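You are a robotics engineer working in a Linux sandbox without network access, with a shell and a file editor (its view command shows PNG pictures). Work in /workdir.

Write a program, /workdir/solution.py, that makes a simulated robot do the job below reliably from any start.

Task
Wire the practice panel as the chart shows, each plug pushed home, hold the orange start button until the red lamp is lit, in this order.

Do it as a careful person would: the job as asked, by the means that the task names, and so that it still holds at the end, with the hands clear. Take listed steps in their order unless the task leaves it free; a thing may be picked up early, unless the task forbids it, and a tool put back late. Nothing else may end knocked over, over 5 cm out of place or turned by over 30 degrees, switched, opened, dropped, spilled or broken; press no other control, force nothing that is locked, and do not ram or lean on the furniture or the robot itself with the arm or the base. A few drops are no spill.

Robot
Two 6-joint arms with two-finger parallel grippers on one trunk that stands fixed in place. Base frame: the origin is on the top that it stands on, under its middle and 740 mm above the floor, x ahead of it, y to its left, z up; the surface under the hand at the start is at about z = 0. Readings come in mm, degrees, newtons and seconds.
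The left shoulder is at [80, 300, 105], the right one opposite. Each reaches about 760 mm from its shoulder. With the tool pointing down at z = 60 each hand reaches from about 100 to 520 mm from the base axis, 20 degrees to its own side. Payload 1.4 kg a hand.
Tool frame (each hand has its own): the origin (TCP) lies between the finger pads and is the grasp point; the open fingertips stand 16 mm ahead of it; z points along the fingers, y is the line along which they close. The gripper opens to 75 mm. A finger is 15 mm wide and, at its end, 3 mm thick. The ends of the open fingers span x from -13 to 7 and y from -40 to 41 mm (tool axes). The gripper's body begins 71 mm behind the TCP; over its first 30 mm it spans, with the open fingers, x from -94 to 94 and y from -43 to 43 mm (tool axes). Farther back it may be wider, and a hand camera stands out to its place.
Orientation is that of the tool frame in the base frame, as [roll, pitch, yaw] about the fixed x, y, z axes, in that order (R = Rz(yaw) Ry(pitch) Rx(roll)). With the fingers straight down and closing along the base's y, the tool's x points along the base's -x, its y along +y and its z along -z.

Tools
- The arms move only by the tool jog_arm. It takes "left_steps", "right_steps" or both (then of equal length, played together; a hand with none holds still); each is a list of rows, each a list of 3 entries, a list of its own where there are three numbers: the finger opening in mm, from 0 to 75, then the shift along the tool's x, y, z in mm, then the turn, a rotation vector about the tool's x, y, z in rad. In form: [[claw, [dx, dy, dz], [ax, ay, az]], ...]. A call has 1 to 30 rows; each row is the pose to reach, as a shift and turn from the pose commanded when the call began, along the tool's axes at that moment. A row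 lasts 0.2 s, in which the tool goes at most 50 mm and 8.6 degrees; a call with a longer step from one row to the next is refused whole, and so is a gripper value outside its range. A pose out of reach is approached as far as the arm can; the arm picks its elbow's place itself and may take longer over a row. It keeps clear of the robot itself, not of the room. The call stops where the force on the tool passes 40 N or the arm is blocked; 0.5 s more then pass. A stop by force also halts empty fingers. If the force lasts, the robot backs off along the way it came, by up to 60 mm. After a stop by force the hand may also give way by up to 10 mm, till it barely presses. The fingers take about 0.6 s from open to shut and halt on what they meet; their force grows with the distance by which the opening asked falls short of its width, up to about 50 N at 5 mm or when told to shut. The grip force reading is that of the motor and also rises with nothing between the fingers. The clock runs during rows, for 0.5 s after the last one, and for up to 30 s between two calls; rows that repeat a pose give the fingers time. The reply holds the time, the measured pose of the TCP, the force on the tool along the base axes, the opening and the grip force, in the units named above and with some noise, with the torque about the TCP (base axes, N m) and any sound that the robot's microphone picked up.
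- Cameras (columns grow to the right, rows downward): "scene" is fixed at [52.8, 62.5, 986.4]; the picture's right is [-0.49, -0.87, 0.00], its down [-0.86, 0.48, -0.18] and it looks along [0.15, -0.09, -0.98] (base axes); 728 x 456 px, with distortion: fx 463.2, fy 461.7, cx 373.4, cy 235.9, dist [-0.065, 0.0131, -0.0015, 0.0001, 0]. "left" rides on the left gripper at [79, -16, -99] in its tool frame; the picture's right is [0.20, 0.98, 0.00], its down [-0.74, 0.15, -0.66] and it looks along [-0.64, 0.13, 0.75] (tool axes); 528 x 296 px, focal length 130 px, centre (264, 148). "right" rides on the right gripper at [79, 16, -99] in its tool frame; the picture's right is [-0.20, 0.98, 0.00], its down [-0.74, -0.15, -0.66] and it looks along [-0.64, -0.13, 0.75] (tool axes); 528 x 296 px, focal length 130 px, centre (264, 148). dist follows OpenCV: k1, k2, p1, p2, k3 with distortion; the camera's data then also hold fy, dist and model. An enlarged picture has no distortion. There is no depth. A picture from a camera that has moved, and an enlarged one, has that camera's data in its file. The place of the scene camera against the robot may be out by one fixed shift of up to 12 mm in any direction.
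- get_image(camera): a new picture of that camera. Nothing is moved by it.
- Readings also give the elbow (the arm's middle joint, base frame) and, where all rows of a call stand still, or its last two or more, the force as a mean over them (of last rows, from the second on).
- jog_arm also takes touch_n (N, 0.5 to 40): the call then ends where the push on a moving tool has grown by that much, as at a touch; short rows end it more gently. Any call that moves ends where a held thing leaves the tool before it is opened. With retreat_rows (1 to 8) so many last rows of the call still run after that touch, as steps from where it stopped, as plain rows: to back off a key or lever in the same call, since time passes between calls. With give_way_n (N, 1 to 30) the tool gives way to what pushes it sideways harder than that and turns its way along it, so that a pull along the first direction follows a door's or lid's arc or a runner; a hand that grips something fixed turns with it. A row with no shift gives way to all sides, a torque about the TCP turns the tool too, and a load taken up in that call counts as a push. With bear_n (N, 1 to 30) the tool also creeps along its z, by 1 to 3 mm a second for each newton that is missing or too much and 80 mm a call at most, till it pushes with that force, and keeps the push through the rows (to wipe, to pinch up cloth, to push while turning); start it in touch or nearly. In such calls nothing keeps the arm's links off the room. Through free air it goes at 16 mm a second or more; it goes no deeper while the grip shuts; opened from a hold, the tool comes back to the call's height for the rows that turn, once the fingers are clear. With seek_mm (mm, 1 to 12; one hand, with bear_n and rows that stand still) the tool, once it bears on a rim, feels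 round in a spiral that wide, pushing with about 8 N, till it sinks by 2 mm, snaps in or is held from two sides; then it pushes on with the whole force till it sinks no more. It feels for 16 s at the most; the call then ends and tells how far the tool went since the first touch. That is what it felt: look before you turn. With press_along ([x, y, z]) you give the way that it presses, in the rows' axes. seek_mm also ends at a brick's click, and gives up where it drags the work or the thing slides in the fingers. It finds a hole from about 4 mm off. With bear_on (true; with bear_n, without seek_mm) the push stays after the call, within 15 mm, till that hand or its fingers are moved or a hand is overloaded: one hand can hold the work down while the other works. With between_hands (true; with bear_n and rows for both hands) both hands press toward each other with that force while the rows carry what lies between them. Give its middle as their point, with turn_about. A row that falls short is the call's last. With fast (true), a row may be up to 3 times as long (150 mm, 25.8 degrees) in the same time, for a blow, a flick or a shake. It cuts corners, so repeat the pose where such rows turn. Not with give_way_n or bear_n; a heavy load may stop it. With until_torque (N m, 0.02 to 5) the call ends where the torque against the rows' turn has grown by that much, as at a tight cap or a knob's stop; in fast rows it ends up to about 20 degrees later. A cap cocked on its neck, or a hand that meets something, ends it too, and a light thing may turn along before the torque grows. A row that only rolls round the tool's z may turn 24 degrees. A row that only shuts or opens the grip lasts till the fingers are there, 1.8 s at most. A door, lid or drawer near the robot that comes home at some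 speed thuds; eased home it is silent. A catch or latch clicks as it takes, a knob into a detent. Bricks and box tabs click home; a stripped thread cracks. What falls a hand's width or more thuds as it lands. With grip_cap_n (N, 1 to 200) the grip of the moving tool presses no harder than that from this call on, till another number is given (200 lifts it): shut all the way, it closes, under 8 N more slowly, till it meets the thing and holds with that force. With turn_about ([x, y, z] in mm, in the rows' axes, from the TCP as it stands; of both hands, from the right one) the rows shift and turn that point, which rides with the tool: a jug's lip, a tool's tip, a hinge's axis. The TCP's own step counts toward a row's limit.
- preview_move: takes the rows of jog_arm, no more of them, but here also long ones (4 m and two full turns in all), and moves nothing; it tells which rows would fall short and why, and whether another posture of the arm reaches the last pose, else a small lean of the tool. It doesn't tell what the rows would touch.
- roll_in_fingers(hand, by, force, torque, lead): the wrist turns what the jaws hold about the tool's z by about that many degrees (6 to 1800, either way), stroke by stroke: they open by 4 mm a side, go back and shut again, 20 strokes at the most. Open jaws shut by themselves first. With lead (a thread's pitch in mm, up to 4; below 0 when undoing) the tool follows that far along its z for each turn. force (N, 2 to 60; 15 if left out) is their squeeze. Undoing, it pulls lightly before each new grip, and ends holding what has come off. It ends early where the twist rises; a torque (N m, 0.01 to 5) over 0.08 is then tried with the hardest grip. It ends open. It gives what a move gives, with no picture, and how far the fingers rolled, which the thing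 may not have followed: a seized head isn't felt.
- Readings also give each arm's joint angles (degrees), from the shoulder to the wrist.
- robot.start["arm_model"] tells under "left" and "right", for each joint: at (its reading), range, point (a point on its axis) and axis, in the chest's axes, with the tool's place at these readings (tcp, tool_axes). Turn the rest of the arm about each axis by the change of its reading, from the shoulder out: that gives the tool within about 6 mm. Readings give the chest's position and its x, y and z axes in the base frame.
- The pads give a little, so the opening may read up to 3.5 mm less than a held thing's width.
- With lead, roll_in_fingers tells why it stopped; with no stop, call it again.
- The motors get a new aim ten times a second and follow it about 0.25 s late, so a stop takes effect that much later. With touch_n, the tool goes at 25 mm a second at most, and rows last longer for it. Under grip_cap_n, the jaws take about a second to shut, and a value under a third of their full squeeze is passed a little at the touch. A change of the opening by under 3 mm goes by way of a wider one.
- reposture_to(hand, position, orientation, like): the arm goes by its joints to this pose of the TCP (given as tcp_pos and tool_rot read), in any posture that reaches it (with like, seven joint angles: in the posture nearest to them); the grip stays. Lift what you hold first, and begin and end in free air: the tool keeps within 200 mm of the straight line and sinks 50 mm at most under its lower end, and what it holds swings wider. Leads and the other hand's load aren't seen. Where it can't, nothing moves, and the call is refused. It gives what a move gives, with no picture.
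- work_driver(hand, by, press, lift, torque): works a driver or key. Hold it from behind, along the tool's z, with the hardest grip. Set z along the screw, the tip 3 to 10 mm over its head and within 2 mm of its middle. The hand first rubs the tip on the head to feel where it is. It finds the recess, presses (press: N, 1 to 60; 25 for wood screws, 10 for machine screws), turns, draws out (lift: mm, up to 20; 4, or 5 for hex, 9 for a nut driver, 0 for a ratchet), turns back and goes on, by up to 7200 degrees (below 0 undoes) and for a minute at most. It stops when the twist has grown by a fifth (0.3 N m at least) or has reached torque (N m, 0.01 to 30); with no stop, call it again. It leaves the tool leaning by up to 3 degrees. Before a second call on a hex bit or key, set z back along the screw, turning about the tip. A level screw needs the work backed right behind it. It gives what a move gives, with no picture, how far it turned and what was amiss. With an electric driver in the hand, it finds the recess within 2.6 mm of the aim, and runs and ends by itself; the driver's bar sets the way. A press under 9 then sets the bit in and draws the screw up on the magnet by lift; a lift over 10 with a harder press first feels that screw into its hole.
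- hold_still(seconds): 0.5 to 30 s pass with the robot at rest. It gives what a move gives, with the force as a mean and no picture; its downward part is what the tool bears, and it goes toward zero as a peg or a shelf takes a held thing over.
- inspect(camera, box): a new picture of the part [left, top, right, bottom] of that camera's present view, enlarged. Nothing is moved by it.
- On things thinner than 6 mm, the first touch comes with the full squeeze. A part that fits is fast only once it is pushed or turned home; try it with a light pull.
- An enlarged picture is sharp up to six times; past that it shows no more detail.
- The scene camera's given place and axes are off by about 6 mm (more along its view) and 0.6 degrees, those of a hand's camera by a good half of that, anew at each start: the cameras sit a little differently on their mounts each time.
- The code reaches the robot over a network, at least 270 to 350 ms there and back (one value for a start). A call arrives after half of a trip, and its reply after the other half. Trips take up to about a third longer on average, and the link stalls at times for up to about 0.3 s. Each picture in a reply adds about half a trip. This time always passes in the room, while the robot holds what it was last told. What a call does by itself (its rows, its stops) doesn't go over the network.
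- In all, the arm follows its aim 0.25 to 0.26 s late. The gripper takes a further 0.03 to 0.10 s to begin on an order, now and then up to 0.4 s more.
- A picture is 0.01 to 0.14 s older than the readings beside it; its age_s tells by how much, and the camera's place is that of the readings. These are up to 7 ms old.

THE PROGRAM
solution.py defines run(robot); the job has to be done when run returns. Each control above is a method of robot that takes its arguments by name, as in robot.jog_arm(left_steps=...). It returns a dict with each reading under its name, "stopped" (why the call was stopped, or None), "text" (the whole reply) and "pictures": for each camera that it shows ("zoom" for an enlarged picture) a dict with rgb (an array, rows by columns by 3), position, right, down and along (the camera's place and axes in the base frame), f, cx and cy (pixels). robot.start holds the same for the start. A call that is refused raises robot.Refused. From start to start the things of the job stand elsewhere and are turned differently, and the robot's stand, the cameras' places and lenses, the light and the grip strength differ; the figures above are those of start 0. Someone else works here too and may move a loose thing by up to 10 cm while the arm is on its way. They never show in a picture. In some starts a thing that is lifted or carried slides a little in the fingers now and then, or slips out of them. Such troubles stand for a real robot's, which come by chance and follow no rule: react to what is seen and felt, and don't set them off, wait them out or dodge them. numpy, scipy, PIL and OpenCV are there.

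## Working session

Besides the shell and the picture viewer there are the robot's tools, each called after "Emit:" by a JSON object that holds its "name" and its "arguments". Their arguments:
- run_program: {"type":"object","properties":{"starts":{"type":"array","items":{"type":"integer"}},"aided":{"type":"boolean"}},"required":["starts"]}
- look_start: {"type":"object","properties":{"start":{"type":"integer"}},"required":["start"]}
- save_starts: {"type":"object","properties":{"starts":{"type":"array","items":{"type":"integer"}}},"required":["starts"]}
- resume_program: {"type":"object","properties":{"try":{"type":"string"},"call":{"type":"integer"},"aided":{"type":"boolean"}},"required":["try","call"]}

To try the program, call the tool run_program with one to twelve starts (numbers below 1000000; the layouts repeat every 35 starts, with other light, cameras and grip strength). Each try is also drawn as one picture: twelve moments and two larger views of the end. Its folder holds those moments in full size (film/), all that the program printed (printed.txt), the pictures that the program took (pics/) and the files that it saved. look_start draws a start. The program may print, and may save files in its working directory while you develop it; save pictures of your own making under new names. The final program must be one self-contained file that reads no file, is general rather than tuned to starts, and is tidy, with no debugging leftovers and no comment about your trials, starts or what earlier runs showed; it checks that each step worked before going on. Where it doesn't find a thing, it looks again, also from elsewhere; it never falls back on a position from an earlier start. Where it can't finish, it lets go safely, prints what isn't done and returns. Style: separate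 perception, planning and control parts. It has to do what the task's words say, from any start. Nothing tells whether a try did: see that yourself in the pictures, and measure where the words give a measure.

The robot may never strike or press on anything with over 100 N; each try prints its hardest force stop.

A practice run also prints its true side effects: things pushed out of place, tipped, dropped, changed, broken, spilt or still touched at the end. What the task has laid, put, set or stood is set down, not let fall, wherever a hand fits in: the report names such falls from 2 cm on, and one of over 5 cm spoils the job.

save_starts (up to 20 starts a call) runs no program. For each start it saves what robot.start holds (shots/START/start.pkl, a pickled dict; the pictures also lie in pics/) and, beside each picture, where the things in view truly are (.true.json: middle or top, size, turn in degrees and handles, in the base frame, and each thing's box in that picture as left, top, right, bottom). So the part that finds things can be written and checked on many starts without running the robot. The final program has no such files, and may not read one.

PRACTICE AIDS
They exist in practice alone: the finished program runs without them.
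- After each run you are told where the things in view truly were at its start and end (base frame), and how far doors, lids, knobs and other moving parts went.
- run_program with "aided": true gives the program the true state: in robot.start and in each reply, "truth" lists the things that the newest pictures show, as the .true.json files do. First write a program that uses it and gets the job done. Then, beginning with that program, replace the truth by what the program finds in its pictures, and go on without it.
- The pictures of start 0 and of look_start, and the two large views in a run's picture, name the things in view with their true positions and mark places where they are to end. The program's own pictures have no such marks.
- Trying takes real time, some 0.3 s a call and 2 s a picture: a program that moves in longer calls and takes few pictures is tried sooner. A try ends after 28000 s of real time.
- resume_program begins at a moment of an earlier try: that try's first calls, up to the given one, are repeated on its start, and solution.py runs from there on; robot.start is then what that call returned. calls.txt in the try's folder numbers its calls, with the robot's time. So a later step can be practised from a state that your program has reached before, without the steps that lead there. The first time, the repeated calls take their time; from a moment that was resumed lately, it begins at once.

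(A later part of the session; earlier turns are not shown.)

Emit:
{"name": "run_program", "arguments": {"starts": [171,172,174,164,151,149,150,162,163,153,140,166], "aided": true}}

```text
start 171: the program ran to its end; ended at 2328 s after 1028 calls; force stops 0; side effects: none; picture: runs/034_start171/film.png
truly, at the start (base frame, mm): red lead middle [275.0, 362.0, 3.0]; red plug middle [179.0, 437.0, 6.0], turned -117.0 degrees; yellow lead middle [391.0, 303.0, 3.0]; yellow plug middle [277.0, 342.0, 6.0], turned -98.0 degrees; yellow plug middle [270.0, 295.0, 6.0], turned -98.0 degrees; green lead middle [353.0, -144.0, 14.0]; green plug middle [319.0, -96.0, 6.0], turned -124.0 degrees; green plug middle [292.0, -136.0, 6.0], turned -124.0 degrees; blue lead middle [318.0, -192.0, 3.0]; blue plug middle [197.0, -190.0, 6.0], turned -54.0 degrees; blue plug middle [225.0, -228.0, 6.0], turned -54.0 degrees; orange start button middle [283.0, 85.0, 62.0], slid to -0.0 (shut 0.0, open 4.0); red run lamp middle [283.0, 35.0, 58.0], turned -90.0 degrees; orange jog button middle [283.0, 137.0, 62.0], slid to -0.0 (shut 0.0, open 4.0); red pointer knob middle [350.0, 545.0, 16.0], turned -90.0 degrees; wiring chart middle [494.0, 12.0, 133.0], turned -96.0 degrees
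truly, at the end (base frame, mm): red lead middle [295.0, 171.0, 89.0]; red plug middle [247.0, 186.0, 63.0], turned -160.0 degrees; red plug middle [247.0, 232.0, 63.0], turned -90.0 degrees; yellow lead middle [236.0, 100.0, 89.0]; yellow plug middle [227.0, 85.0, 63.0], turned 137.0 degrees; yellow plug middle [187.0, 186.0, 63.0], turned -101.0 degrees; green lead middle [216.0, 56.0, 99.0]; green plug middle [227.0, 35.0, 63.0], turned -35.0 degrees; green plug middle [183.0, 85.0, 63.0], turned 72.0 degrees; blue lead middle [212.0, 103.0, 102.0]; blue plug middle [183.0, 35.0, 63.0], turned -10.0 degrees; blue plug middle [187.0, 232.0, 63.0], turned -114.0 degrees; orange start button middle [283.0, 85.0, 62.0], slid to -0.0 (shut 0.0, open 4.0); red run lamp middle [283.0, 35.0, 58.0], turned -90.0 degrees; steel thumb nut middle [265.0, 585.0, 7.0], turned -90.0 degrees; steel thumb nut middle [265.0, 645.0, 7.0], turned -90.0 degrees
truly, parts that move: orange start button slides from 0 (shut) to 4 (open) mm: -0 at the start, -0 to 4 on the way, -0 at the end; orange jog button slides from 0 (shut) to 4 (open) mm: -0 at the start, -0 to -0 on the way, -0 at the end
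Setback: the green plug is not in the fingers.
Setback: no loose green plug was found where a hand can take it.
Setback: no loose green plug was found where a hand can take it.
Setback: the blue plug is not in the fingers.
Done: the panel is wired and the red lamp was lit.

start 172: the program ran to its end; ended at 1580 s after 757 calls; force stops 0; side effects: none; picture: runs/034_start172/film.png
truly, at the start (base frame, mm): red lead middle [345.0, 327.0, 3.0]; red plug middle [223.0, 326.0, 6.0], turned -78.0 degrees; red plug middle [233.0, 279.0, 6.0], turned -78.0 degrees; yellow lead middle [276.0, 183.0, 3.0]; yellow plug middle [173.0, 228.0, 6.0], turned -117.0 degrees; yellow plug middle [152.0, 185.0, 6.0], turned -117.0 degrees; green lead middle [281.0, -160.0, 3.0]; green plug middle [158.0, -160.0, 6.0], turned -53.0 degrees; green plug middle [187.0, -198.0, 6.0], turned -53.0 degrees; blue lead middle [277.0, -291.0, 3.0]; blue plug middle [156.0, -283.0, 6.0], turned -82.0 degrees; blue plug middle [162.0, -330.0, 6.0], turned -82.0 degrees; orange start button middle [333.0, -15.0, 62.0], slid to -0.0 (shut 0.0, open 4.0); red run lamp middle [333.0, -65.0, 58.0], turned -90.0 degrees; red pointer knob middle [400.0, 445.0, 16.0], turned -90.0 degrees; steel thumb nut middle [315.0, 485.0, 7.0], turned -90.0 degrees
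truly, at the end (base frame, mm): red lead middle [343.0, 74.0, 93.0]; red plug middle [297.0, 86.0, 63.0], turned -114.0 degrees; red plug middle [297.0, 132.0, 63.0], turned -120.0 degrees; yellow lead middle [197.0, 16.0, 128.0]; yellow plug middle [237.0, 86.0, 63.0], turned -139.0 degrees; yellow plug middle [277.0, -15.0, 63.0], turned -89.0 degrees; green lead middle [293.0, 14.0, 85.0]; green plug middle [277.0, -65.0, 63.0], turned -38.0 degrees; green plug middle [233.0, -15.0, 63.0], turned -73.0 degrees; blue lead middle [261.0, 50.0, 94.0]; blue plug middle [237.0, 132.0, 63.0], turned 111.0 degrees; blue plug middle [233.0, -65.0, 63.0], turned -10.0 degrees; orange start button middle [333.0, -15.0, 62.0], slid to -0.0 (shut 0.0, open 4.0); red run lamp middle [333.0, -65.0, 58.0], turned -90.0 degrees; white cam middle [245.0, 485.0, 7.0], turned -87.0 degrees; white cam middle [245.0, 545.0, 7.0], turned -102.0 degrees
truly, parts that move: orange start button slides from 0 (shut) to 4 (open) mm: -0 at the start, -0 to 4 on the way, -0 at the end; orange jog button slides from 0 (shut) to 4 (open) mm: -0 at the start, -0 to -0 on the way, -0 at the end
Setback: the green plug is not in the fingers.
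Setback: the yellow plug is not in the fingers.
Done: the panel is wired and the red lamp was lit.

start 174: the program ran to its end; ended at 1175 s after 561 calls; force stops 0; side effects: none; picture: runs/034_start174/film.png
truly, at the start (base frame, mm): red lead middle [353.0, 325.0, 3.0]; red plug middle [234.0, 353.0, 6.0], turned -92.0 degrees; red plug middle [233.0, 305.0, 6.0], turned -92.0 degrees; yellow lead middle [268.0, 200.0, 3.0]; yellow plug middle [149.0, 226.0, 6.0], turned -91.0 degrees; yellow plug middle [149.0, 178.0, 6.0], turned -91.0 degrees; green lead middle [286.0, -258.0, 3.0]; green plug middle [195.0, -178.0, 6.0], turned -120.0 degrees; green plug middle [171.0, -220.0, 6.0], turned -120.0 degrees; blue lead middle [476.0, -323.0, 3.0]; blue plug middle [367.0, -263.0, 6.0], turned -101.0 degrees; blue plug middle [361.0, -316.0, 6.0], turned -96.0 degrees; orange start button middle [333.0, -15.0, 62.0], slid to -0.0 (shut 0.0, open 4.0); red run lamp middle [333.0, -65.0, 58.0], turned -90.0 degrees; red pointer knob middle [400.0, 445.0, 16.0], turned -90.0 degrees; steel thumb nut middle [315.0, 485.0, 7.0], turned -90.0 degrees
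truly, at the end (base frame, mm): red lead middle [354.0, 72.0, 94.0]; red plug middle [297.0, 132.0, 63.0], turned 150.0 degrees; red plug middle [297.0, 86.0, 63.0], turned -140.0 degrees; yellow lead middle [292.0, -2.0, 98.0]; yellow plug middle [277.0, -15.0, 63.0], turned 180.0 degrees; yellow plug middle [237.0, 86.0, 63.0], turned -139.0 degrees; green lead middle [291.0, 10.0, 89.0]; green plug middle [277.0, -65.0, 63.0], turned -41.0 degrees; green plug middle [233.0, -15.0, 63.0], turned -31.0 degrees; blue lead middle [204.0, 62.0, 146.0]; blue plug middle [237.0, 132.0, 63.0], turned 174.0 degrees; blue plug middle [233.0, -65.0, 63.0], turned -36.0 degrees; orange start button middle [333.0, -15.0, 62.0], slid to -0.0 (shut 0.0, open 4.0); red run lamp middle [333.0, -65.0, 58.0], turned -90.0 degrees; white cam middle [245.0, 485.0, 7.0], turned -87.0 degrees; white cam middle [245.0, 545.0, 7.0], turned -102.0 degrees
truly, parts that move: orange start button slides from 0 (shut) to 4 (open) mm: -0 at the start, -0 to 4 on the way, -0 at the end; orange jog button slides from 0 (shut) to 4 (open) mm: -0 at the start, -0 to -0 on the way, -0 at the end
Setback: there is no place to turn the plug.
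Done: the panel is wired and the red lamp was lit.

start 164: the program ran to its end; ended at 1639 s after 727 calls; force stops 0; side effects: none; picture: runs/034_start164/film.png
truly, at the start (base frame, mm): yellow lead middle [344.0, 202.0, 3.0]; green lead middle [430.0, -303.0, 3.0]; green plug middle [331.0, -299.0, 6.0], turned -72.0 degrees; green plug middle [346.0, -345.0, 6.0], turned -72.0 degrees; blue lead middle [227.0, -318.0, 3.0]; blue plug middle [118.0, -371.0, 6.0], turned -53.0 degrees; blue plug middle [147.0, -409.0, 6.0], turned -53.0 degrees; orange start button middle [333.0, -115.0, 62.0], slid to -0.0 (shut 0.0, open 4.0); red run lamp middle [333.0, -165.0, 58.0], turned -90.0 degrees; red pointer knob middle [400.0, 345.0, 16.0], turned -90.0 degrees; steel thumb nut middle [315.0, 385.0, 7.0], turned -90.0 degrees; orange collar middle [415.0, 420.0, 11.0], turned -90.0 degrees; steel thumb nut middle [315.0, 445.0, 7.0], turned -90.0 degrees; wiring chart middle [575.0, -166.0, 133.0], turned -94.0 degrees; square spindle middle [415.0, 505.0, 46.0], turned -90.0 degrees; white cam middle [245.0, 445.0, 7.0], turned -102.0 degrees
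truly, at the end (base frame, mm): red lead middle [315.0, 40.0, 107.0]; red plug middle [297.0, 32.0, 63.0], turned 85.0 degrees; red plug middle [297.0, -14.0, 63.0], turned -40.0 degrees; yellow lead middle [307.0, -49.0, 89.0]; yellow plug middle [277.0, -115.0, 63.0], turned -100.0 degrees; yellow plug middle [237.0, -14.0, 63.0], turned -151.0 degrees; green lead middle [292.0, -165.0, 104.0]; green plug middle [277.0, -165.0, 63.0], turned -79.0 degrees; green plug middle [233.0, -115.0, 63.0], turned -70.0 degrees; blue lead middle [277.0, -56.0, 106.0]; blue plug middle [233.0, -165.0, 63.0], turned -71.0 degrees; blue plug middle [237.0, 32.0, 63.0], turned -35.0 degrees; orange start button middle [333.0, -115.0, 62.0], slid to -0.0 (shut 0.0, open 4.0); red run lamp middle [333.0, -165.0, 58.0], turned -90.0 degrees; white cam middle [245.0, 505.0, 7.0], turned -82.0 degrees; white cam middle [245.0, 445.0, 7.0], turned -102.0 degrees
truly, parts that move: orange start button slides from 0 (shut) to 4 (open) mm: -0 at the start, -0 to 4 on the way, -0 at the end; orange jog button slides from 0 (shut) to 4 (open) mm: -0 at the start, -0 to -0 on the way, -0 at the end
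Setback: the yellow plug is not in the fingers.
Setback: no red plug lies under the left hand.
Setback: no red plug lies under the left hand.
Setback: no blue plug lies under the right hand.
Setback: no blue plug lies under the right hand.
Done: the panel is wired and the red lamp was lit.

start 151: the program ran to its end; ended at 1354 s after 646 calls; force stops 0; side effects: none; picture: runs/034_start151/film.png
truly, at the start (base frame, mm): red lead middle [288.0, 273.0, 5.0]; red plug middle [207.0, 365.0, 6.0], turned -127.0 degrees; red plug middle [179.0, 326.0, 6.0], turned -128.0 degrees; yellow lead middle [263.0, 291.0, 3.0]; green lead middle [292.0, -196.0, 4.0]; green plug middle [168.0, -177.0, 6.0], turned -71.0 degrees; green plug middle [183.0, -223.0, 6.0], turned -71.0 degrees; blue lead middle [425.0, -201.0, 3.0]; blue plug middle [316.0, -256.0, 6.0], turned -51.0 degrees; blue plug middle [346.0, -294.0, 6.0], turned -52.0 degrees; orange start button middle [333.0, -15.0, 62.0], slid to -0.0 (shut 0.0, open 4.0); red run lamp middle [333.0, -65.0, 58.0], turned -90.0 degrees; red pointer knob middle [400.0, 445.0, 16.0], turned -90.0 degrees; steel thumb nut middle [315.0, 485.0, 7.0], turned -90.0 degrees; orange collar middle [415.0, 520.0, 11.0], turned -90.0 degrees; white cam middle [245.0, 485.0, 7.0], turned -87.0 degrees
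truly, at the end (base frame, mm): red lead middle [340.0, 91.0, 80.0]; red plug middle [297.0, 132.0, 63.0], turned -129.0 degrees; red plug middle [297.0, 86.0, 63.0], turned 20.0 degrees; yellow lead middle [254.0, -19.0, 104.0]; yellow plug middle [277.0, -15.0, 63.0], turned -179.0 degrees; yellow plug middle [237.0, 86.0, 63.0], turned -139.0 degrees; green lead middle [250.0, -61.0, 74.0]; green plug middle [277.0, -65.0, 63.0], turned -39.0 degrees; green plug middle [233.0, -15.0, 63.0], turned 16.0 degrees; blue lead middle [275.0, 46.0, 82.0]; blue plug middle [237.0, 132.0, 63.0], turned 155.0 degrees; blue plug middle [233.0, -65.0, 63.0], turned -49.0 degrees; orange start button middle [333.0, -15.0, 62.0], slid to -0.0 (shut 0.0, open 4.0); red run lamp middle [333.0, -65.0, 58.0], turned -90.0 degrees; white cam middle [245.0, 485.0, 7.0], turned -87.0 degrees; white cam middle [245.0, 545.0, 7.0], turned -102.0 degrees
truly, parts that move: orange start button slides from 0 (shut) to 4 (open) mm: -0 at the start, -0 to 4 on the way, -0 at the end; orange jog button slides from 0 (shut) to 4 (open) mm: -0 at the start, -0 to -0 on the way, -0 at the end
Setback: the blue plug is not in the fingers.
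Done: the panel is wired and the red lamp was lit.

start 149: the program ran to its end; ended at 1412 s after 642 calls; force stops 0; side effects: none; picture: runs/034_start149/film.png
truly, at the start (base frame, mm): red lead middle [393.0, 431.0, 3.0]; red plug middle [283.0, 494.0, 6.0], turned -110.0 degrees; red plug middle [282.0, 453.0, 6.0], turned -117.0 degrees; yellow lead middle [331.0, 369.0, 4.0]; yellow plug middle [211.0, 371.0, 6.0], turned -81.0 degrees; yellow plug middle [217.0, 324.0, 6.0], turned -79.0 degrees; green lead middle [370.0, -144.0, 3.0]; green plug middle [263.0, -86.0, 6.0], turned -107.0 degrees; green plug middle [249.0, -132.0, 6.0], turned -107.0 degrees; blue lead middle [218.0, -143.0, 3.0]; blue plug middle [100.0, -171.0, 6.0], turned -65.0 degrees; blue plug middle [120.0, -214.0, 6.0], turned -65.0 degrees; orange start button middle [333.0, 85.0, 62.0], slid to -0.0 (shut 0.0, open 4.0); red run lamp middle [333.0, 35.0, 58.0], turned -90.0 degrees; white cam middle [245.0, 585.0, 7.0], turned -87.0 degrees; steel thumb nut middle [315.0, 585.0, 7.0], turned -90.0 degrees
truly, at the end (base frame, mm): red lead middle [308.0, 158.0, 96.0]; red plug middle [297.0, 186.0, 63.0], turned 111.0 degrees; red plug middle [297.0, 232.0, 63.0], turned 102.0 degrees; yellow lead middle [306.0, 149.0, 90.0]; yellow plug middle [277.0, 85.0, 63.0], turned -174.0 degrees; yellow plug middle [237.0, 186.0, 63.0], turned -99.0 degrees; green lead middle [301.0, 105.0, 120.0]; green plug middle [277.0, 35.0, 63.0], turned -41.0 degrees; green plug middle [233.0, 85.0, 63.0], turned -25.0 degrees; blue lead middle [226.0, 142.0, 82.0]; blue plug middle [233.0, 35.0, 63.0], turned -54.0 degrees; blue plug middle [237.0, 232.0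, 63.0], turned -180.0 degrees; orange start button middle [333.0, 85.0, 62.0], slid to -0.0 (shut 0.0, open 4.0); red run lamp middle [333.0, 35.0, 58.0], turned -90.0 degrees; white cam middle [245.0, 585.0, 7.0], turned -87.0 degrees; steel thumb nut middle [315.0, 585.0, 7.0], turned -90.0 degrees
truly, parts that move: orange start button slides from 0 (shut) to 4 (open) mm: -0 at the start, -0 to 4 on the way, -0 at the end; orange jog button slides from 0 (shut) to 4 (open) mm: -0 at the start, -0 to -0 on the way, -0 at the end
Setback: the green plug is not in the fingers.
Setback: the green plug is not in the fingers.
Setback: the left arm fell short on its way.
Done: the panel is wired and the red lamp was lit.

start 150: the program ran to its end; ended at 1200 s after 553 calls; force stops 0; side effects: none; picture: runs/034_start150/film.png
truly, at the start (base frame, mm): red lead middle [463.0, 371.0, 3.0]; red plug middle [342.0, 372.0, 6.0], turned -79.0 degrees; red plug middle [351.0, 325.0, 6.0], turned -79.0 degrees; yellow lead middle [257.0, 178.0, 3.0]; yellow plug middle [157.0, 206.0, 6.0], turned -117.0 degrees; yellow plug middle [136.0, 163.0, 6.0], turned -117.0 degrees; green lead middle [260.0, -178.0, 3.0]; green plug middle [139.0, -177.0, 6.0], turned -79.0 degrees; blue lead middle [390.0, -339.0, 3.0]; blue plug middle [270.0, -317.0, 6.0], turned -89.0 degrees; blue plug middle [271.0, -365.0, 6.0], turned -89.0 degrees; orange start button middle [333.0, -15.0, 62.0], slid to -0.0 (shut 0.0, open 4.0); red run lamp middle [333.0, -65.0, 58.0], turned -90.0 degrees; red pointer knob middle [400.0, 445.0, 16.0], turned -90.0 degrees; steel thumb nut middle [315.0, 485.0, 7.0], turned -90.0 degrees; orange collar middle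 [415.0, 520.0, 11.0], turned -90.0 degrees
truly, at the end (base frame, mm): red lead middle [351.0, 77.0, 86.0]; red plug middle [297.0, 86.0, 63.0], turned -115.0 degrees; red plug middle [297.0, 132.0, 63.0], turned -120.0 degrees; yellow lead middle [213.0, 16.0, 119.0]; yellow plug middle [237.0, 86.0, 63.0], turned -128.0 degrees; yellow plug middle [277.0, -15.0, 63.0], turned -135.0 degrees; green lead middle [278.0, -72.0, 86.0]; green plug middle [277.0, -65.0, 63.0], turned -40.0 degrees; green plug middle [233.0, -15.0, 63.0], turned 61.0 degrees; blue lead middle [282.0, 44.0, 105.0]; blue plug middle [233.0, -65.0, 63.0], turned -60.0 degrees; blue plug middle [237.0, 132.0, 63.0], turned -26.0 degrees; orange start button middle [333.0, -15.0, 62.0], slid to -0.0 (shut 0.0, open 4.0); red run lamp middle [333.0, -65.0, 58.0], turned -90.0 degrees; white cam middle [245.0, 485.0, 7.0], turned -87.0 degrees; white cam middle [245.0, 545.0, 7.0], turned -102.0 degrees
truly, parts that move: orange start button slides from 0 (shut) to 4 (open) mm: -0 at the start, -0 to 4 on the way, -0 at the end; orange jog button slides from 0 (shut) to 4 (open) mm: -0 at the start, -0 to -0 on the way, -0 at the end
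Setback: there is no place to turn the plug.
Done: the panel is wired and the red lamp was lit.

start 162: the program ran to its end; ended at 1653 s after 764 calls; force stops 0; side effects: none; picture: runs/034_start162/film.png
truly, at the start (base frame, mm): red lead middle [228.0, 158.0, 3.0]; red plug middle [112.0, 179.0, 6.0], turned -96.0 degrees; red plug middle [107.0, 132.0, 6.0], turned -96.0 degrees; yellow lead middle [405.0, 105.0, 3.0]; yellow plug middle [307.0, 143.0, 6.0], turned -122.0 degrees; yellow plug middle [282.0, 102.0, 6.0], turned -122.0 degrees; green lead middle [284.0, -263.0, 3.0]; green plug middle [159.0, -254.0, 6.0], turned -71.0 degrees; green plug middle [175.0, -299.0, 6.0], turned -71.0 degrees; blue lead middle [398.0, -455.0, 3.0]; blue plug middle [302.0, -380.0, 6.0], turned -117.0 degrees; blue plug middle [281.0, -423.0, 6.0], turned -117.0 degrees; orange start button middle [333.0, -115.0, 62.0], slid to -0.0 (shut 0.0, open 4.0); red run lamp middle [333.0, -165.0, 58.0], turned -90.0 degrees; red pointer knob middle [400.0, 345.0, 16.0], turned -90.0 degrees; steel thumb nut middle [315.0, 385.0, 7.0], turned -90.0 degrees
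truly, at the end (base frame, mm): red lead middle [283.0, 26.0, 76.0]; red plug middle [297.0, 32.0, 63.0], turned -139.0 degrees; red plug middle [297.0, -14.0, 63.0], turned 6.0 degrees; yellow lead middle [269.0, -58.0, 78.0]; yellow plug middle [277.0, -115.0, 63.0], turned -179.0 degrees; yellow plug middle [237.0, -14.0, 63.0], turned 13.0 degrees; green lead middle [292.0, -124.0, 79.0]; green plug middle [233.0, -115.0, 63.0], turned -114.0 degrees; green plug middle [277.0, -165.0, 63.0], turned -81.0 degrees; blue lead middle [217.0, -42.0, 93.0]; blue plug middle [237.0, 32.0, 63.0], turned 154.0 degrees; blue plug middle [233.0, -165.0, 63.0], turned -80.0 degrees; orange start button middle [333.0, -115.0, 62.0], slid to -0.0 (shut 0.0, open 4.0); red run lamp middle [333.0, -165.0, 58.0], turned -90.0 degrees; white cam middle [245.0, 505.0, 7.0], turned -82.0 degrees; white cam middle [245.0, 445.0, 7.0], turned -102.0 degrees
truly, parts that move: orange start button slides from 0 (shut) to 4 (open) mm: -0 at the start, -0 to 4 on the way, -0 at the end; orange jog button slides from 0 (shut) to 4 (open) mm: -0 at the start, -0 to -0 on the way, -0 at the end
Setback: no green plug lies under the left hand.
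Setback: the right hand cannot take the green plug where it lies.
Setback: no loose green plug was found where a hand can take it.
Setback: the green plug is not in the fingers.
Done: the panel is wired and the red lamp was lit.

start 163: the program ran to its end; ended at 1466 s after 724 calls; force stops 0; side effects: none; picture: runs/034_start163/film.png
truly, at the start (base frame, mm): red lead middle [480.0, 481.0, 3.0]; red plug middle [385.0, 526.0, 6.0], turned -126.0 degrees; red plug middle [357.0, 488.0, 6.0], turned -126.0 degrees; yellow lead middle [555.0, 363.0, 3.0]; yellow plug middle [483.0, 460.0, 6.0], turned -132.0 degrees; yellow plug middle [451.0, 424.0, 6.0], turned -132.0 degrees; green lead middle [324.0, 17.0, 3.0]; green plug middle [223.0, 85.0, 6.0], turned -112.0 degrees; green plug middle [205.0, 40.0, 6.0], turned -112.0 degrees; blue lead middle [65.0, 37.0, 3.0]; blue plug middle [31.0, 153.0, 6.0], turned -175.0 degrees; orange start button middle [366.0, 178.0, 62.0], slid to -0.0 (shut 0.0, open 4.0); red run lamp middle [331.0, 143.0, 58.0], turned -135.0 degrees; orange jog button middle [403.0, 215.0, 62.0], slid to -0.0 (shut 0.0, open 4.0); wiring chart middle [577.0, 15.0, 133.0], turned -131.0 degrees; red pointer knob middle [739.0, 456.0, 16.0], turned -135.0 degrees
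truly, at the end (base frame, mm): red lead middle [472.0, 245.0, 115.0]; red plug middle [412.0, 275.0, 63.0], turned -114.0 degrees; red plug middle [445.0, 308.0, 63.0], turned -124.0 degrees; yellow lead middle [346.0, 240.0, 99.0]; yellow plug middle [370.0, 318.0, 63.0], turned -86.0 degrees; yellow plug middle [327.0, 218.0, 63.0], turned 145.0 degrees; green lead middle [337.0, 230.0, 69.0]; green plug middle [291.0, 183.0, 63.0], turned -93.0 degrees; green plug middle [295.0, 249.0, 63.0], turned -49.0 degrees; blue lead middle [362.0, 297.0, 101.0]; blue plug middle [402.0, 350.0, 63.0], turned 61.0 degrees; blue plug middle [260.0, 214.0, 63.0], turned -87.0 degrees; orange start button middle [366.0, 178.0, 62.0], slid to -0.0 (shut 0.0, open 4.0); red run lamp middle [331.0, 143.0, 58.0], turned -135.0 degrees; orange jog button middle [403.0, 215.0, 62.0], slid to -0.0 (shut 0.0, open 4.0); wiring chart middle [577.0, 15.0, 133.0], turned -131.0 degrees
truly, parts that move: orange start button slides from 0 (shut) to 4 (open) mm: -0 at the start, -0 to 3.1 on the way, -0 at the end; orange jog button slides from 0 (shut) to 4 (open) mm: -0 at the start, -0 to -0 on the way, -0 at the end
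Done: the panel is wired and the red lamp was lit.

start 153: the program ran to its end; ended at 1405 s after 634 calls; force stops 0; side effects: none; picture: runs/034_start153/film.png
truly, at the start (base frame, mm): red lead middle [401.0, 362.0, 3.0]; red plug middle [303.0, 434.0, 6.0], turned -115.0 degrees; red plug middle [283.0, 390.0, 6.0], turned -115.0 degrees; yellow lead middle [280.0, 361.0, 3.0]; yellow plug middle [163.0, 397.0, 6.0], turned -75.0 degrees; yellow plug middle [175.0, 350.0, 6.0], turned -75.0 degrees; green lead middle [343.0, -115.0, 3.0]; green plug middle [239.0, -97.0, 6.0], turned -99.0 degrees; green plug middle [232.0, -145.0, 6.0], turned -99.0 degrees; blue lead middle [214.0, -84.0, 3.0]; blue plug middle [96.0, -57.0, 6.0], turned -92.0 degrees; blue plug middle [94.0, -105.0, 6.0], turned -92.0 degrees; orange start button middle [283.0, 85.0, 62.0], slid to -0.0 (shut 0.0, open 4.0); red run lamp middle [283.0, 35.0, 58.0], turned -90.0 degrees; white cam middle [195.0, 585.0, 7.0], turned -87.0 degrees; steel thumb nut middle [265.0, 585.0, 7.0], turned -90.0 degrees
truly, at the end (base frame, mm): red lead middle [247.0, 156.0, 88.0]; red plug middle [247.0, 232.0, 63.0], turned -90.0 degrees; red plug middle [247.0, 186.0, 63.0], turned 10.0 degrees; yellow lead middle [201.0, 102.0, 87.0]; yellow plug middle [227.0, 85.0, 63.0], turned 137.0 degrees; yellow plug middle [187.0, 186.0, 63.0], turned -110.0 degrees; green lead middle [155.0, 77.0, 90.0]; green plug middle [227.0, 35.0, 63.0], turned -18.0 degrees; green plug middle [183.0, 85.0, 63.0], turned 64.0 degrees; blue lead middle [207.0, 115.0, 106.0]; blue plug middle [183.0, 35.0, 63.0], turned 170.0 degrees; blue plug middle [187.0, 232.0, 63.0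], turned 7.0 degrees; orange start button middle [283.0, 85.0, 62.0], slid to -0.0 (shut 0.0, open 4.0); red run lamp middle [283.0, 35.0, 58.0], turned -90.0 degrees; white cam middle [195.0, 585.0, 7.0], turned -87.0 degrees; steel thumb nut middle [265.0, 585.0, 7.0], turned -90.0 degrees
truly, parts that move: orange start button slides from 0 (shut) to 4 (open) mm: -0 at the start, -0 to 4 on the way, -0 at the end; orange jog button slides from 0 (shut) to 4 (open) mm: -0 at the start, -0 to -0 on the way, -0 at the end
Setback: the blue plug is not in the fingers.
Done: the panel is wired and the red lamp was lit.

start 140: the program ran to its end; ended at 1398 s after 645 calls; force stops 0; side effects: none; picture: runs/034_start140/film.png
truly, at the start (base frame, mm): red lead middle [332.0, 326.0, 3.0]; red plug middle [214.0, 358.0, 6.0], turned -116.0 degrees; yellow lead middle [103.0, 97.0, 58.0]; yellow plug middle [103.0, 123.0, 6.0], turned -93.0 degrees; yellow plug middle [100.0, 75.0, 6.0], turned -93.0 degrees; green lead middle [178.0, -120.0, 41.0]; green plug middle [80.0, -97.0, 6.0], turned -90.0 degrees; green plug middle [79.0, -145.0, 6.0], turned -90.0 degrees; blue lead middle [266.0, -225.0, 3.0]; blue plug middle [147.0, -204.0, 6.0], turned -88.0 degrees; blue plug middle [148.0, -252.0, 6.0], turned -88.0 degrees; orange start button middle [283.0, -15.0, 62.0], slid to -0.0 (shut 0.0, open 4.0); red run lamp middle [283.0, -65.0, 58.0], turned -90.0 degrees; red pointer knob middle [350.0, 445.0, 16.0], turned -90.0 degrees; wiring chart middle [525.0, -73.0, 133.0], turned -94.0 degrees; orange collar middle [365.0, 520.0, 11.0], turned -90.0 degrees
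truly, at the end (base frame, mm): red lead middle [266.0, 61.0, 89.0]; red plug middle [247.0, 86.0, 63.0], turned -116.0 degrees; red plug middle [247.0, 132.0, 63.0], turned -121.0 degrees; yellow lead middle [177.0, 25.0, 83.0]; yellow plug middle [227.0, -15.0, 63.0], turned 84.0 degrees; yellow plug middle [187.0, 86.0, 63.0], turned -84.0 degrees; green lead middle [225.0, 14.0, 79.0]; green plug middle [227.0, -65.0, 63.0], turned -83.0 degrees; green plug middle [183.0, -15.0, 63.0], turned -19.0 degrees; blue lead middle [184.0, 52.0, 93.0]; blue plug middle [183.0, -65.0, 63.0], turned -8.0 degrees; blue plug middle [187.0, 132.0, 63.0], turned 110.0 degrees; orange start button middle [283.0, -15.0, 62.0], slid to -0.0 (shut 0.0, open 4.0); red run lamp middle [283.0, -65.0, 58.0], turned -90.0 degrees; white cam middle [195.0, 485.0, 7.0], turned -87.0 degrees; steel thumb nut middle [265.0, 485.0, 7.0], turned -90.0 degrees
truly, parts that move: orange start button slides from 0 (shut) to 4 (open) mm: -0 at the start, -0 to 4 on the way, -0 at the end; orange jog button slides from 0 (shut) to 4 (open) mm: -0 at the start, -0 to -0 on the way, -0 at the end
Setback: the yellow plug is held the wrong way round.
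Done: the panel is wired and the red lamp was lit.

start 166: the program ran to its end; ended at 1214 s after 560 calls; force stops 0; side effects: none; picture: runs/034_start166/film.png
truly, at the start (base frame, mm): red lead middle [227.0, 157.0, 3.0]; red plug middle [106.0, 145.0, 6.0], turned -73.0 degrees; red plug middle [120.0, 99.0, 6.0], turned -73.0 degrees; yellow lead middle [190.0, -65.0, 22.0]; yellow plug middle [143.0, 38.0, 6.0], turned -113.0 degrees; yellow plug middle [125.0, -6.0, 6.0], turned -113.0 degrees; green lead middle [269.0, -275.0, 4.0]; green plug middle [147.0, -264.0, 6.0], turned -74.0 degrees; green plug middle [160.0, -310.0, 6.0], turned -74.0 degrees; blue lead middle [407.0, -287.0, 3.0]; blue plug middle [287.0, -303.0, 6.0], turned -71.0 degrees; blue plug middle [302.0, -348.0, 6.0], turned -71.0 degrees; orange start button middle [333.0, -115.0, 62.0], slid to -0.0 (shut 0.0, open 4.0); red run lamp middle [333.0, -165.0, 58.0], turned -90.0 degrees; red pointer knob middle [400.0, 345.0, 16.0], turned -90.0 degrees; steel thumb nut middle [315.0, 385.0, 7.0], turned -90.0 degrees
truly, at the end (base frame, mm): red lead middle [295.0, 15.0, 80.0]; red plug middle [297.0, -14.0, 63.0], turned -84.0 degrees; red plug middle [297.0, 32.0, 63.0], turned -142.0 degrees; yellow lead middle [219.0, -52.0, 86.0]; yellow plug middle [237.0, -14.0, 63.0], turned 62.0 degrees; yellow plug middle [277.0, -115.0, 63.0], turned -146.0 degrees; green lead middle [280.0, -111.0, 80.0]; green plug middle [277.0, -165.0, 63.0], turned -50.0 degrees; green plug middle [233.0, -115.0, 63.0], turned -70.0 degrees; blue lead middle [285.0, -51.0, 109.0]; blue plug middle [233.0, -165.0, 63.0], turned -70.0 degrees; blue plug middle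 [237.0, 32.0, 63.0], turned -71.0 degrees; orange start button middle [333.0, -115.0, 62.0], slid to -0.0 (shut 0.0, open 4.0); red run lamp middle [333.0, -165.0, 58.0], turned -90.0 degrees; white cam middle [245.0, 505.0, 7.0], turned -82.0 degrees; white cam middle [245.0, 445.0, 7.0], turned -102.0 degrees
truly, parts that move: orange start button slides from 0 (shut) to 4 (open) mm: -0 at the start, -0 to 4 on the way, -0 at the end; orange jog button slides from 0 (shut) to 4 (open) mm: -0 at the start, -0 to -0 on the way, -0 at the end
Done: the panel is wired and the red lamp was lit.
```

```bash
cd /workdir; for s in 171 172 164 151 149 162 153; do echo "== $s"; grep -n -B9 "not in the fingers" runs/034_start$s/log.txt | grep -v "pair" | cut -c1-200; done | head -150
```

```text
== 171
45-[126 276s] VERIFY green [92, -110, 6, 15, -1] -> [[100, -97, 22, -50, 55]] true [[-8, -75, 63, -120, 89], [101, -98, 22, -71, 55]]
46-[128 288s] STEP green [[100, -97, 22, -50, 55]] true [[-8, -75, 63, -120, 89], [101, -98, 22, -71, 55]] -> ('left', 'left', 'START 14', [100, -97], 'cost 37.8 grasp 13.9 open 27 angle -25')
47-[130 295s]   lying [100, -97, 22, -50, 55] others 0 true [[-8, -75, 63, -120, 89], [101, -98, 22, -71, 55]]
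48-[133 299s]   lying [100, -97, 22, -50, 55] others 0 true [[-8, -75, 63, -120, 89], [101, -98, 22, -71, 55]]
49-[138 308s]   press: lead [-0.3  2.  20.4] at [ 93.6 -87.5  62.6] F [ 1.7  4.7 20.5] T [-0.15, 0.16, -0.09]
50-[139 310s]   press: lead [-0.5 -0.6 26.3] at [ 93.5 -87.2  62.1] F [-0.7  5.5 22.8] T [-0.2, 0.11, -0.04]
51:[140 312s]   (raise) the green plug is not in the fingers
--
403-[871 2031s]   lying [-109, 25, 8, -16, 0] others 0 true [[-52, -75, 63, -100, 90], [-109, 26, 13, 21, -10]]
404-[874 2037s]   press: lead [-0.9 -1.7  3.5] at [-127.7   27.9   19.8] F [-3.   1.   6.4] T [0.1, 0.05, 0.1]
405-[875 2039s]   press: lead [ 2.9 -2.9  7.3] at [-128.6   28.    18.9] F [-2.8 -1.3  8.1] T [0.18, 0.1, 0.06]
406-[876 2041s]   grip ang 62.5 back 23.0 sunk -0.0 at [-128.4   30.2   17.8]
407-[876 2041s]   grip: lean 7 open 38 cost 8.3
408-[878 2043s]   held ang 62.9 back 22.9 sunk -5.6 y0.1 b0.71 p0.42 v1 gap 11.8
409-[886 2065s]   ! ['stopped in row 18 (left hand): the held thing left the tool; cp is now the measured one']
410-[886 2065s]   press: lead [0. 0. 0.] at [ -71.6 -146.8   75.9] F [-0.3 -1.5  0.7] T [0.01, 0.04, 0.01]
411-[887 2066s]   press: lead [-0.1 -1.1 -1.8] at [ -71.4 -144.3   74.2] F [ 1.2 -2.3  0.6] T [0.02, 0.02, 0.06]
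412:[891 2072s]   (raise) the blue plug is not in the fingers
== 172
46-[113 272s]   lying [-201, -79, 6, -113, -2] others 0 true [[-199, -77, 7, -114, 0], [-52, -25, 63, -163, 90]]
47-[116 277s]   press: lead [0.3 0.7 4.7] at [-194.4  -62.5   18.5] F [0.4 2.3 5.9] T [-0.02, -0.1, 0.03]
48-[117 279s]   press: lead [-1.8 -2.8  9.3] at [-194.1  -61.8   18. ] F [0.9 1.  7.8] T [0.05, -0.03, 0.02]
49-[118 281s]   grip ang 76.2 back 23.0 sunk 0.0 at [-194.1  -61.8   18. ]
50-[118 281s]   grip: lean 0 open 27 cost 3.1
51-[120 283s]   held ang 76.2 back 23.9 sunk 1.3 y-0.0 b0.87 p0.64 v1 gap 11.9
52-[125 299s]   ! ['stopped in row 18 (right hand): the held thing left the tool; cp is now the measured one']
53-[125 299s]   press: lead [0. 0. 0.] at [-78.4 -78.3  75.7] F [1.  1.8 0. ] T [-0.08, 0.01, 0.0]
54-[126 301s]   press: lead [-2.3 -0.6 -0.8] at [-76.9 -80.2  74.9] F [-2.5 -1.6 -0.9] T [0.03, 0.01, -0.05]
55:[130 306s]   (raise) the green plug is not in the fingers
--
179-[381 870s]   press: lead [-3.   0.6  6.4] at [ -6.6 220.4  18.4] F [ 1.9 -0.9  6.1] T [0.04, -0.05, -0.05]
180-[382 872s]   grip ang 75.4 back 23.0 sunk 0.0 at [ -6.4 220.5  18.3]
181-[382 872s]   grip: lean 0 open 27 cost 3.4
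182-[384 874s]   held ang 75.3 back 25.4 sunk -0.5 y-0.0 b0.59 p0.91 v1 gap 11.9
183-[386 879s]   no panel pivot
184-[390 890s]   press: lead [11.1 -2.6  1.5] at [ 87.7 126.7  75.8] F [ 3.3 -0.7 -0.4] T [0.0, -0.04, -0.03]
185-[391 892s]   ! ['stopped in row 6 (left hand): the held thing left the tool; cp is now the measured one']
186-[391 892s]   press: lead [0. 0. 0.] at [ 72.6 127.7  72.6] F [-2.2  1.3 -1.2] T [0.02, 0.01, -0.05]
187-[392 893s]   press: lead [ 2.5  0.2 -0.6] at [ 71.2 127.8  72. ] F [ 1.5 -1.6  0.8] T [-0.02, -0.02, -0.07]
188:[396 899s]   (raise) the yellow plug is not in the fingers
== 164
141-[327 681s]   press: lead [-0.4  0.   8. ] at [ -5.  265.2  25.6] F [ 1.1 -1.9  5. ] T [0.03, 0.02, -0.01]
142-[328 683s]   press: lead [-4.5 -0.5  9.2] at [ -4.3 263.7  21.4] F [ 0.  -0.3  6.5] T [-0.1, 0.03, 0.03]
143-[329 685s]   grip ang 75.7 back 23.0 sunk 0.0 at [ -5.6 261.3  21.8]
144-[329 685s]   grip: lean 0 open 27 cost 3.0
145-[331 687s]   held ang 90.0 back 33.6 sunk 1.4 y-0.0 b0.91 p0.86 v1 gap 10.9
146-[333 693s]   no panel pivot
147-[338 706s]   ! ['stopped in row 21 (left hand): the held thing left the tool; cp is now the measured one']
148-[338 706s]   press: lead [0. 0. 0.] at [ 76.8 130.4  73.7] F [-0.3  0.3  0. ] T [0.02, -0.01, -0.01]
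149-[339 708s]   press: lead [ 0.  -0.2 -2. ] at [ 72.7 130.8  71.6] F [ 1.7 -1.7  0. ] T [0.0, -0.01, -0.03]
150:[343 713s]   (raise) the yellow plug is not in the fingers
== 151
234-[500 1037s] VERIFY blue [-43, -162, 7, -180, 0] -> [[-43, -162, 7, 179, 18]] true [[-44, -163, 9, 8, 17], [-52, -75, 63, -140, 90]]
235-[501 1049s] STEP blue [[-43, -162, 7, 179, 18]] true [[-44, -163, 9, 8, 17], [-52, -75, 63, -140, 90]] -> ('right', 'right', '0 V', [-43, -162], 'cost 46.9 grasp 13.8 open 19 angle 57')
236-[503 1054s]   lying [-43, -162, 7, 179, 18] others 0 true [[-44, -163, 9, 8, 17], [-52, -75, 63, -140, 90]]
237-[506 1059s]   lying [-43, -162, 7, 179, 18] others 0 true [[-44, -163, 9, 8, 17], [-52, -75, 63, -140, 90]]
238-[509 1065s]   press: lead [ 0.9 -1.   3.3] at [ -27.3 -168.7   22.7] F [ 1.8 -3.   5. ] T [0.12, -0.09, -0.22]
239-[510 1067s]   press: lead [-3.   2.9  6.9] at [ -26.9 -169.5   21. ] F [-0.4 -0.9  6.5] T [0.03, -0.06, -0.13]
240:[511 1069s]   (raise) the blue plug is not in the fingers
== 149
35-[94 198s] VERIFY green [76, -164, 6, -180, -1] -> [[75, -164, 5, -176, -2]] true [[-8, -75, 63, -131, 89], [75, -164, 6, -178, 0]]
36-[95 206s] STEP green [[75, -164, 5, -176, -2]] true [[-8, -75, 63, -131, 89], [75, -164, 6, -178, 0]] -> ('right', 'right', 'START 14', [75, -164], 'cost 35.5 grasp 11.7 open 38 angle 79')
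37-[97 212s]   no panel sight_lying
38-[97 212s]   lying [73, -164, 6, -179, 0] others 1 true [[-8, -75, 63, -131, 89], [75, -164, 6, -178, 0]]
39-[102 219s]   lying [76, -165, 6, -179, -1] others 1 true [[-8, -75, 63, -131, 89], [75, -164, 6, -178, 0]]
40-[107 228s]   press: lead [ 0.6 -0.8 16.5] at [  91.6 -166.6   30.4] F [ 3.7 -1.3 12.2] T [-0.39, 0.0, 0.08]
41-[108 230s]   press: lead [ 0.8  2.1 22.9] at [  92.2 -167.2   29.7] F [ 1.9 -0.3 14.5] T [-0.35, 0.03, 0.04]
42:[109 232s]   (raise) the green plug is not in the fingers
--
51-[132 290s] VERIFY green [68, -156, 5, -177, -1] -> [[68, -156, 6, -179, -2]] true [[-8, -75, 63, -131, 89], [67, -156, 6, -178, 0]]
52-[133 300s] STEP green [[68, -156, 6, -179, -2]] true [[-8, -75, 63, -131, 89], [67, -156, 6, -178, 0]] -> ('right', 'right', 'START 14', [68, -156], 'cost 50.2 grasp 22.2 open 38 angle 77')
53-[135 306s]   lying [67, -156, 5, -177, -1] others 1 true [[-8, -75, 63, -131, 89], [67, -156, 6, -178, 0]]
54-[138 310s]   lying [67, -156, 5, -177, -1] others 1 true [[-8, -75, 63, -131, 89], [67, -156, 6, -178, 0]]
55-[143 319s]   press: lead [ 0.  -0.8 15. ] at [  84.  -159.    27.9] F [ 1.3 -2.9  8.9] T [-0.18, 0.08, 0.07]
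56-[144 321s]   press: lead [-2.6  4.2 22.3] at [  84.3 -160.1   26.6] F [ 1.2 -2.1 10.8] T [-0.22, 0.08, 0.1]
57:[145 323s]   (raise) the green plug is not in the fingers
== 162
88-[194 474s]   lying [64, -287, 7, 110, 2] others 1 true [[65, -287, 6, 110, 0], [-8, -75, 63, -171, 90]]
89-[199 482s]   press: lead [ 3.1 -1.8  6.2] at [  71.9 -306.1   21.3] F [ 1.2 -2.2  5. ] T [-0.08, -0.02, 0.01]
90-[200 484s]   press: lead [ 3.1  1.6 12.2] at [  71.5 -306.8   20.7] F [-0.1 -1.1  7.4] T [-0.07, -0.02, -0.01]
91-[201 486s]   grip ang 64.7 back 23.0 sunk 0.0 at [  72.5 -306.5   20.6]
92-[201 486s]   grip: lean 0 open 27 cost 5.0
93-[203 488s]   held ang 64.9 back 35.6 sunk -0.3 y-0.1 b0.86 p0.58 v1 gap 10.9
94-[205 495s]   no panel pivot
95-[210 507s]   press: lead [4.  1.2 1.1] at [  77.9 -126.5   75. ] F [ 1.3 -0.1 -0.2] T [0.01, -0.02, 0.0]
96-[211 509s]   press: lead [0. 0. 0.] at [  75.6 -125.7   75.1] F [ 1.  -1.4 -0.3] T [-0.01, 0.05, 0.06]
97:[215 514s]   (raise) the green plug is not in the fingers
== 153
72-[169 369s] VERIFY blue [37, -162, 6, -164, 0] -> [[22, -186, 6, -150, 1]] true [[36, -163, 6, 9, 0], [22, -186, 6, 34, 0]]
73-[170 381s] STEP blue [[21, -186, 7, -153, -3], [22, -186, 6, -150, 1]] true [[36, -163, 6, 9, 0], [22, -186, 6, 34, 0]] -> ('left', 'left', 'RUN X2', [22, -186], 'cost 36.3 grasp 8.7 open 27 angle 
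74-[173 391s]   lying [22, -186, 5, -150, 1] others 0 true [[36, -163, 6, 9, 0], [22, -186, 6, 34, 0]]
75-[176 395s]   lying [24, -187, 4, -150, 0] others 0 true [[36, -163, 6, 9, 0], [22, -186, 6, 34, 0]]
76-[179 401s]   press: lead [-2.4 -1.3 11.4] at [  34.8 -181.8   25. ] F [-0.7 -4.6  8.7] T [0.17, 0.12, 0.05]
77-[180 403s]   press: lead [ 2.4 -1.2 19.6] at [  34.  -181.7   23.9] F [-2.8 -0.2  9.4] T [0.18, 0.08, 0.08]
78:[181 405s]   (raise) the blue plug is not in the fingers
```

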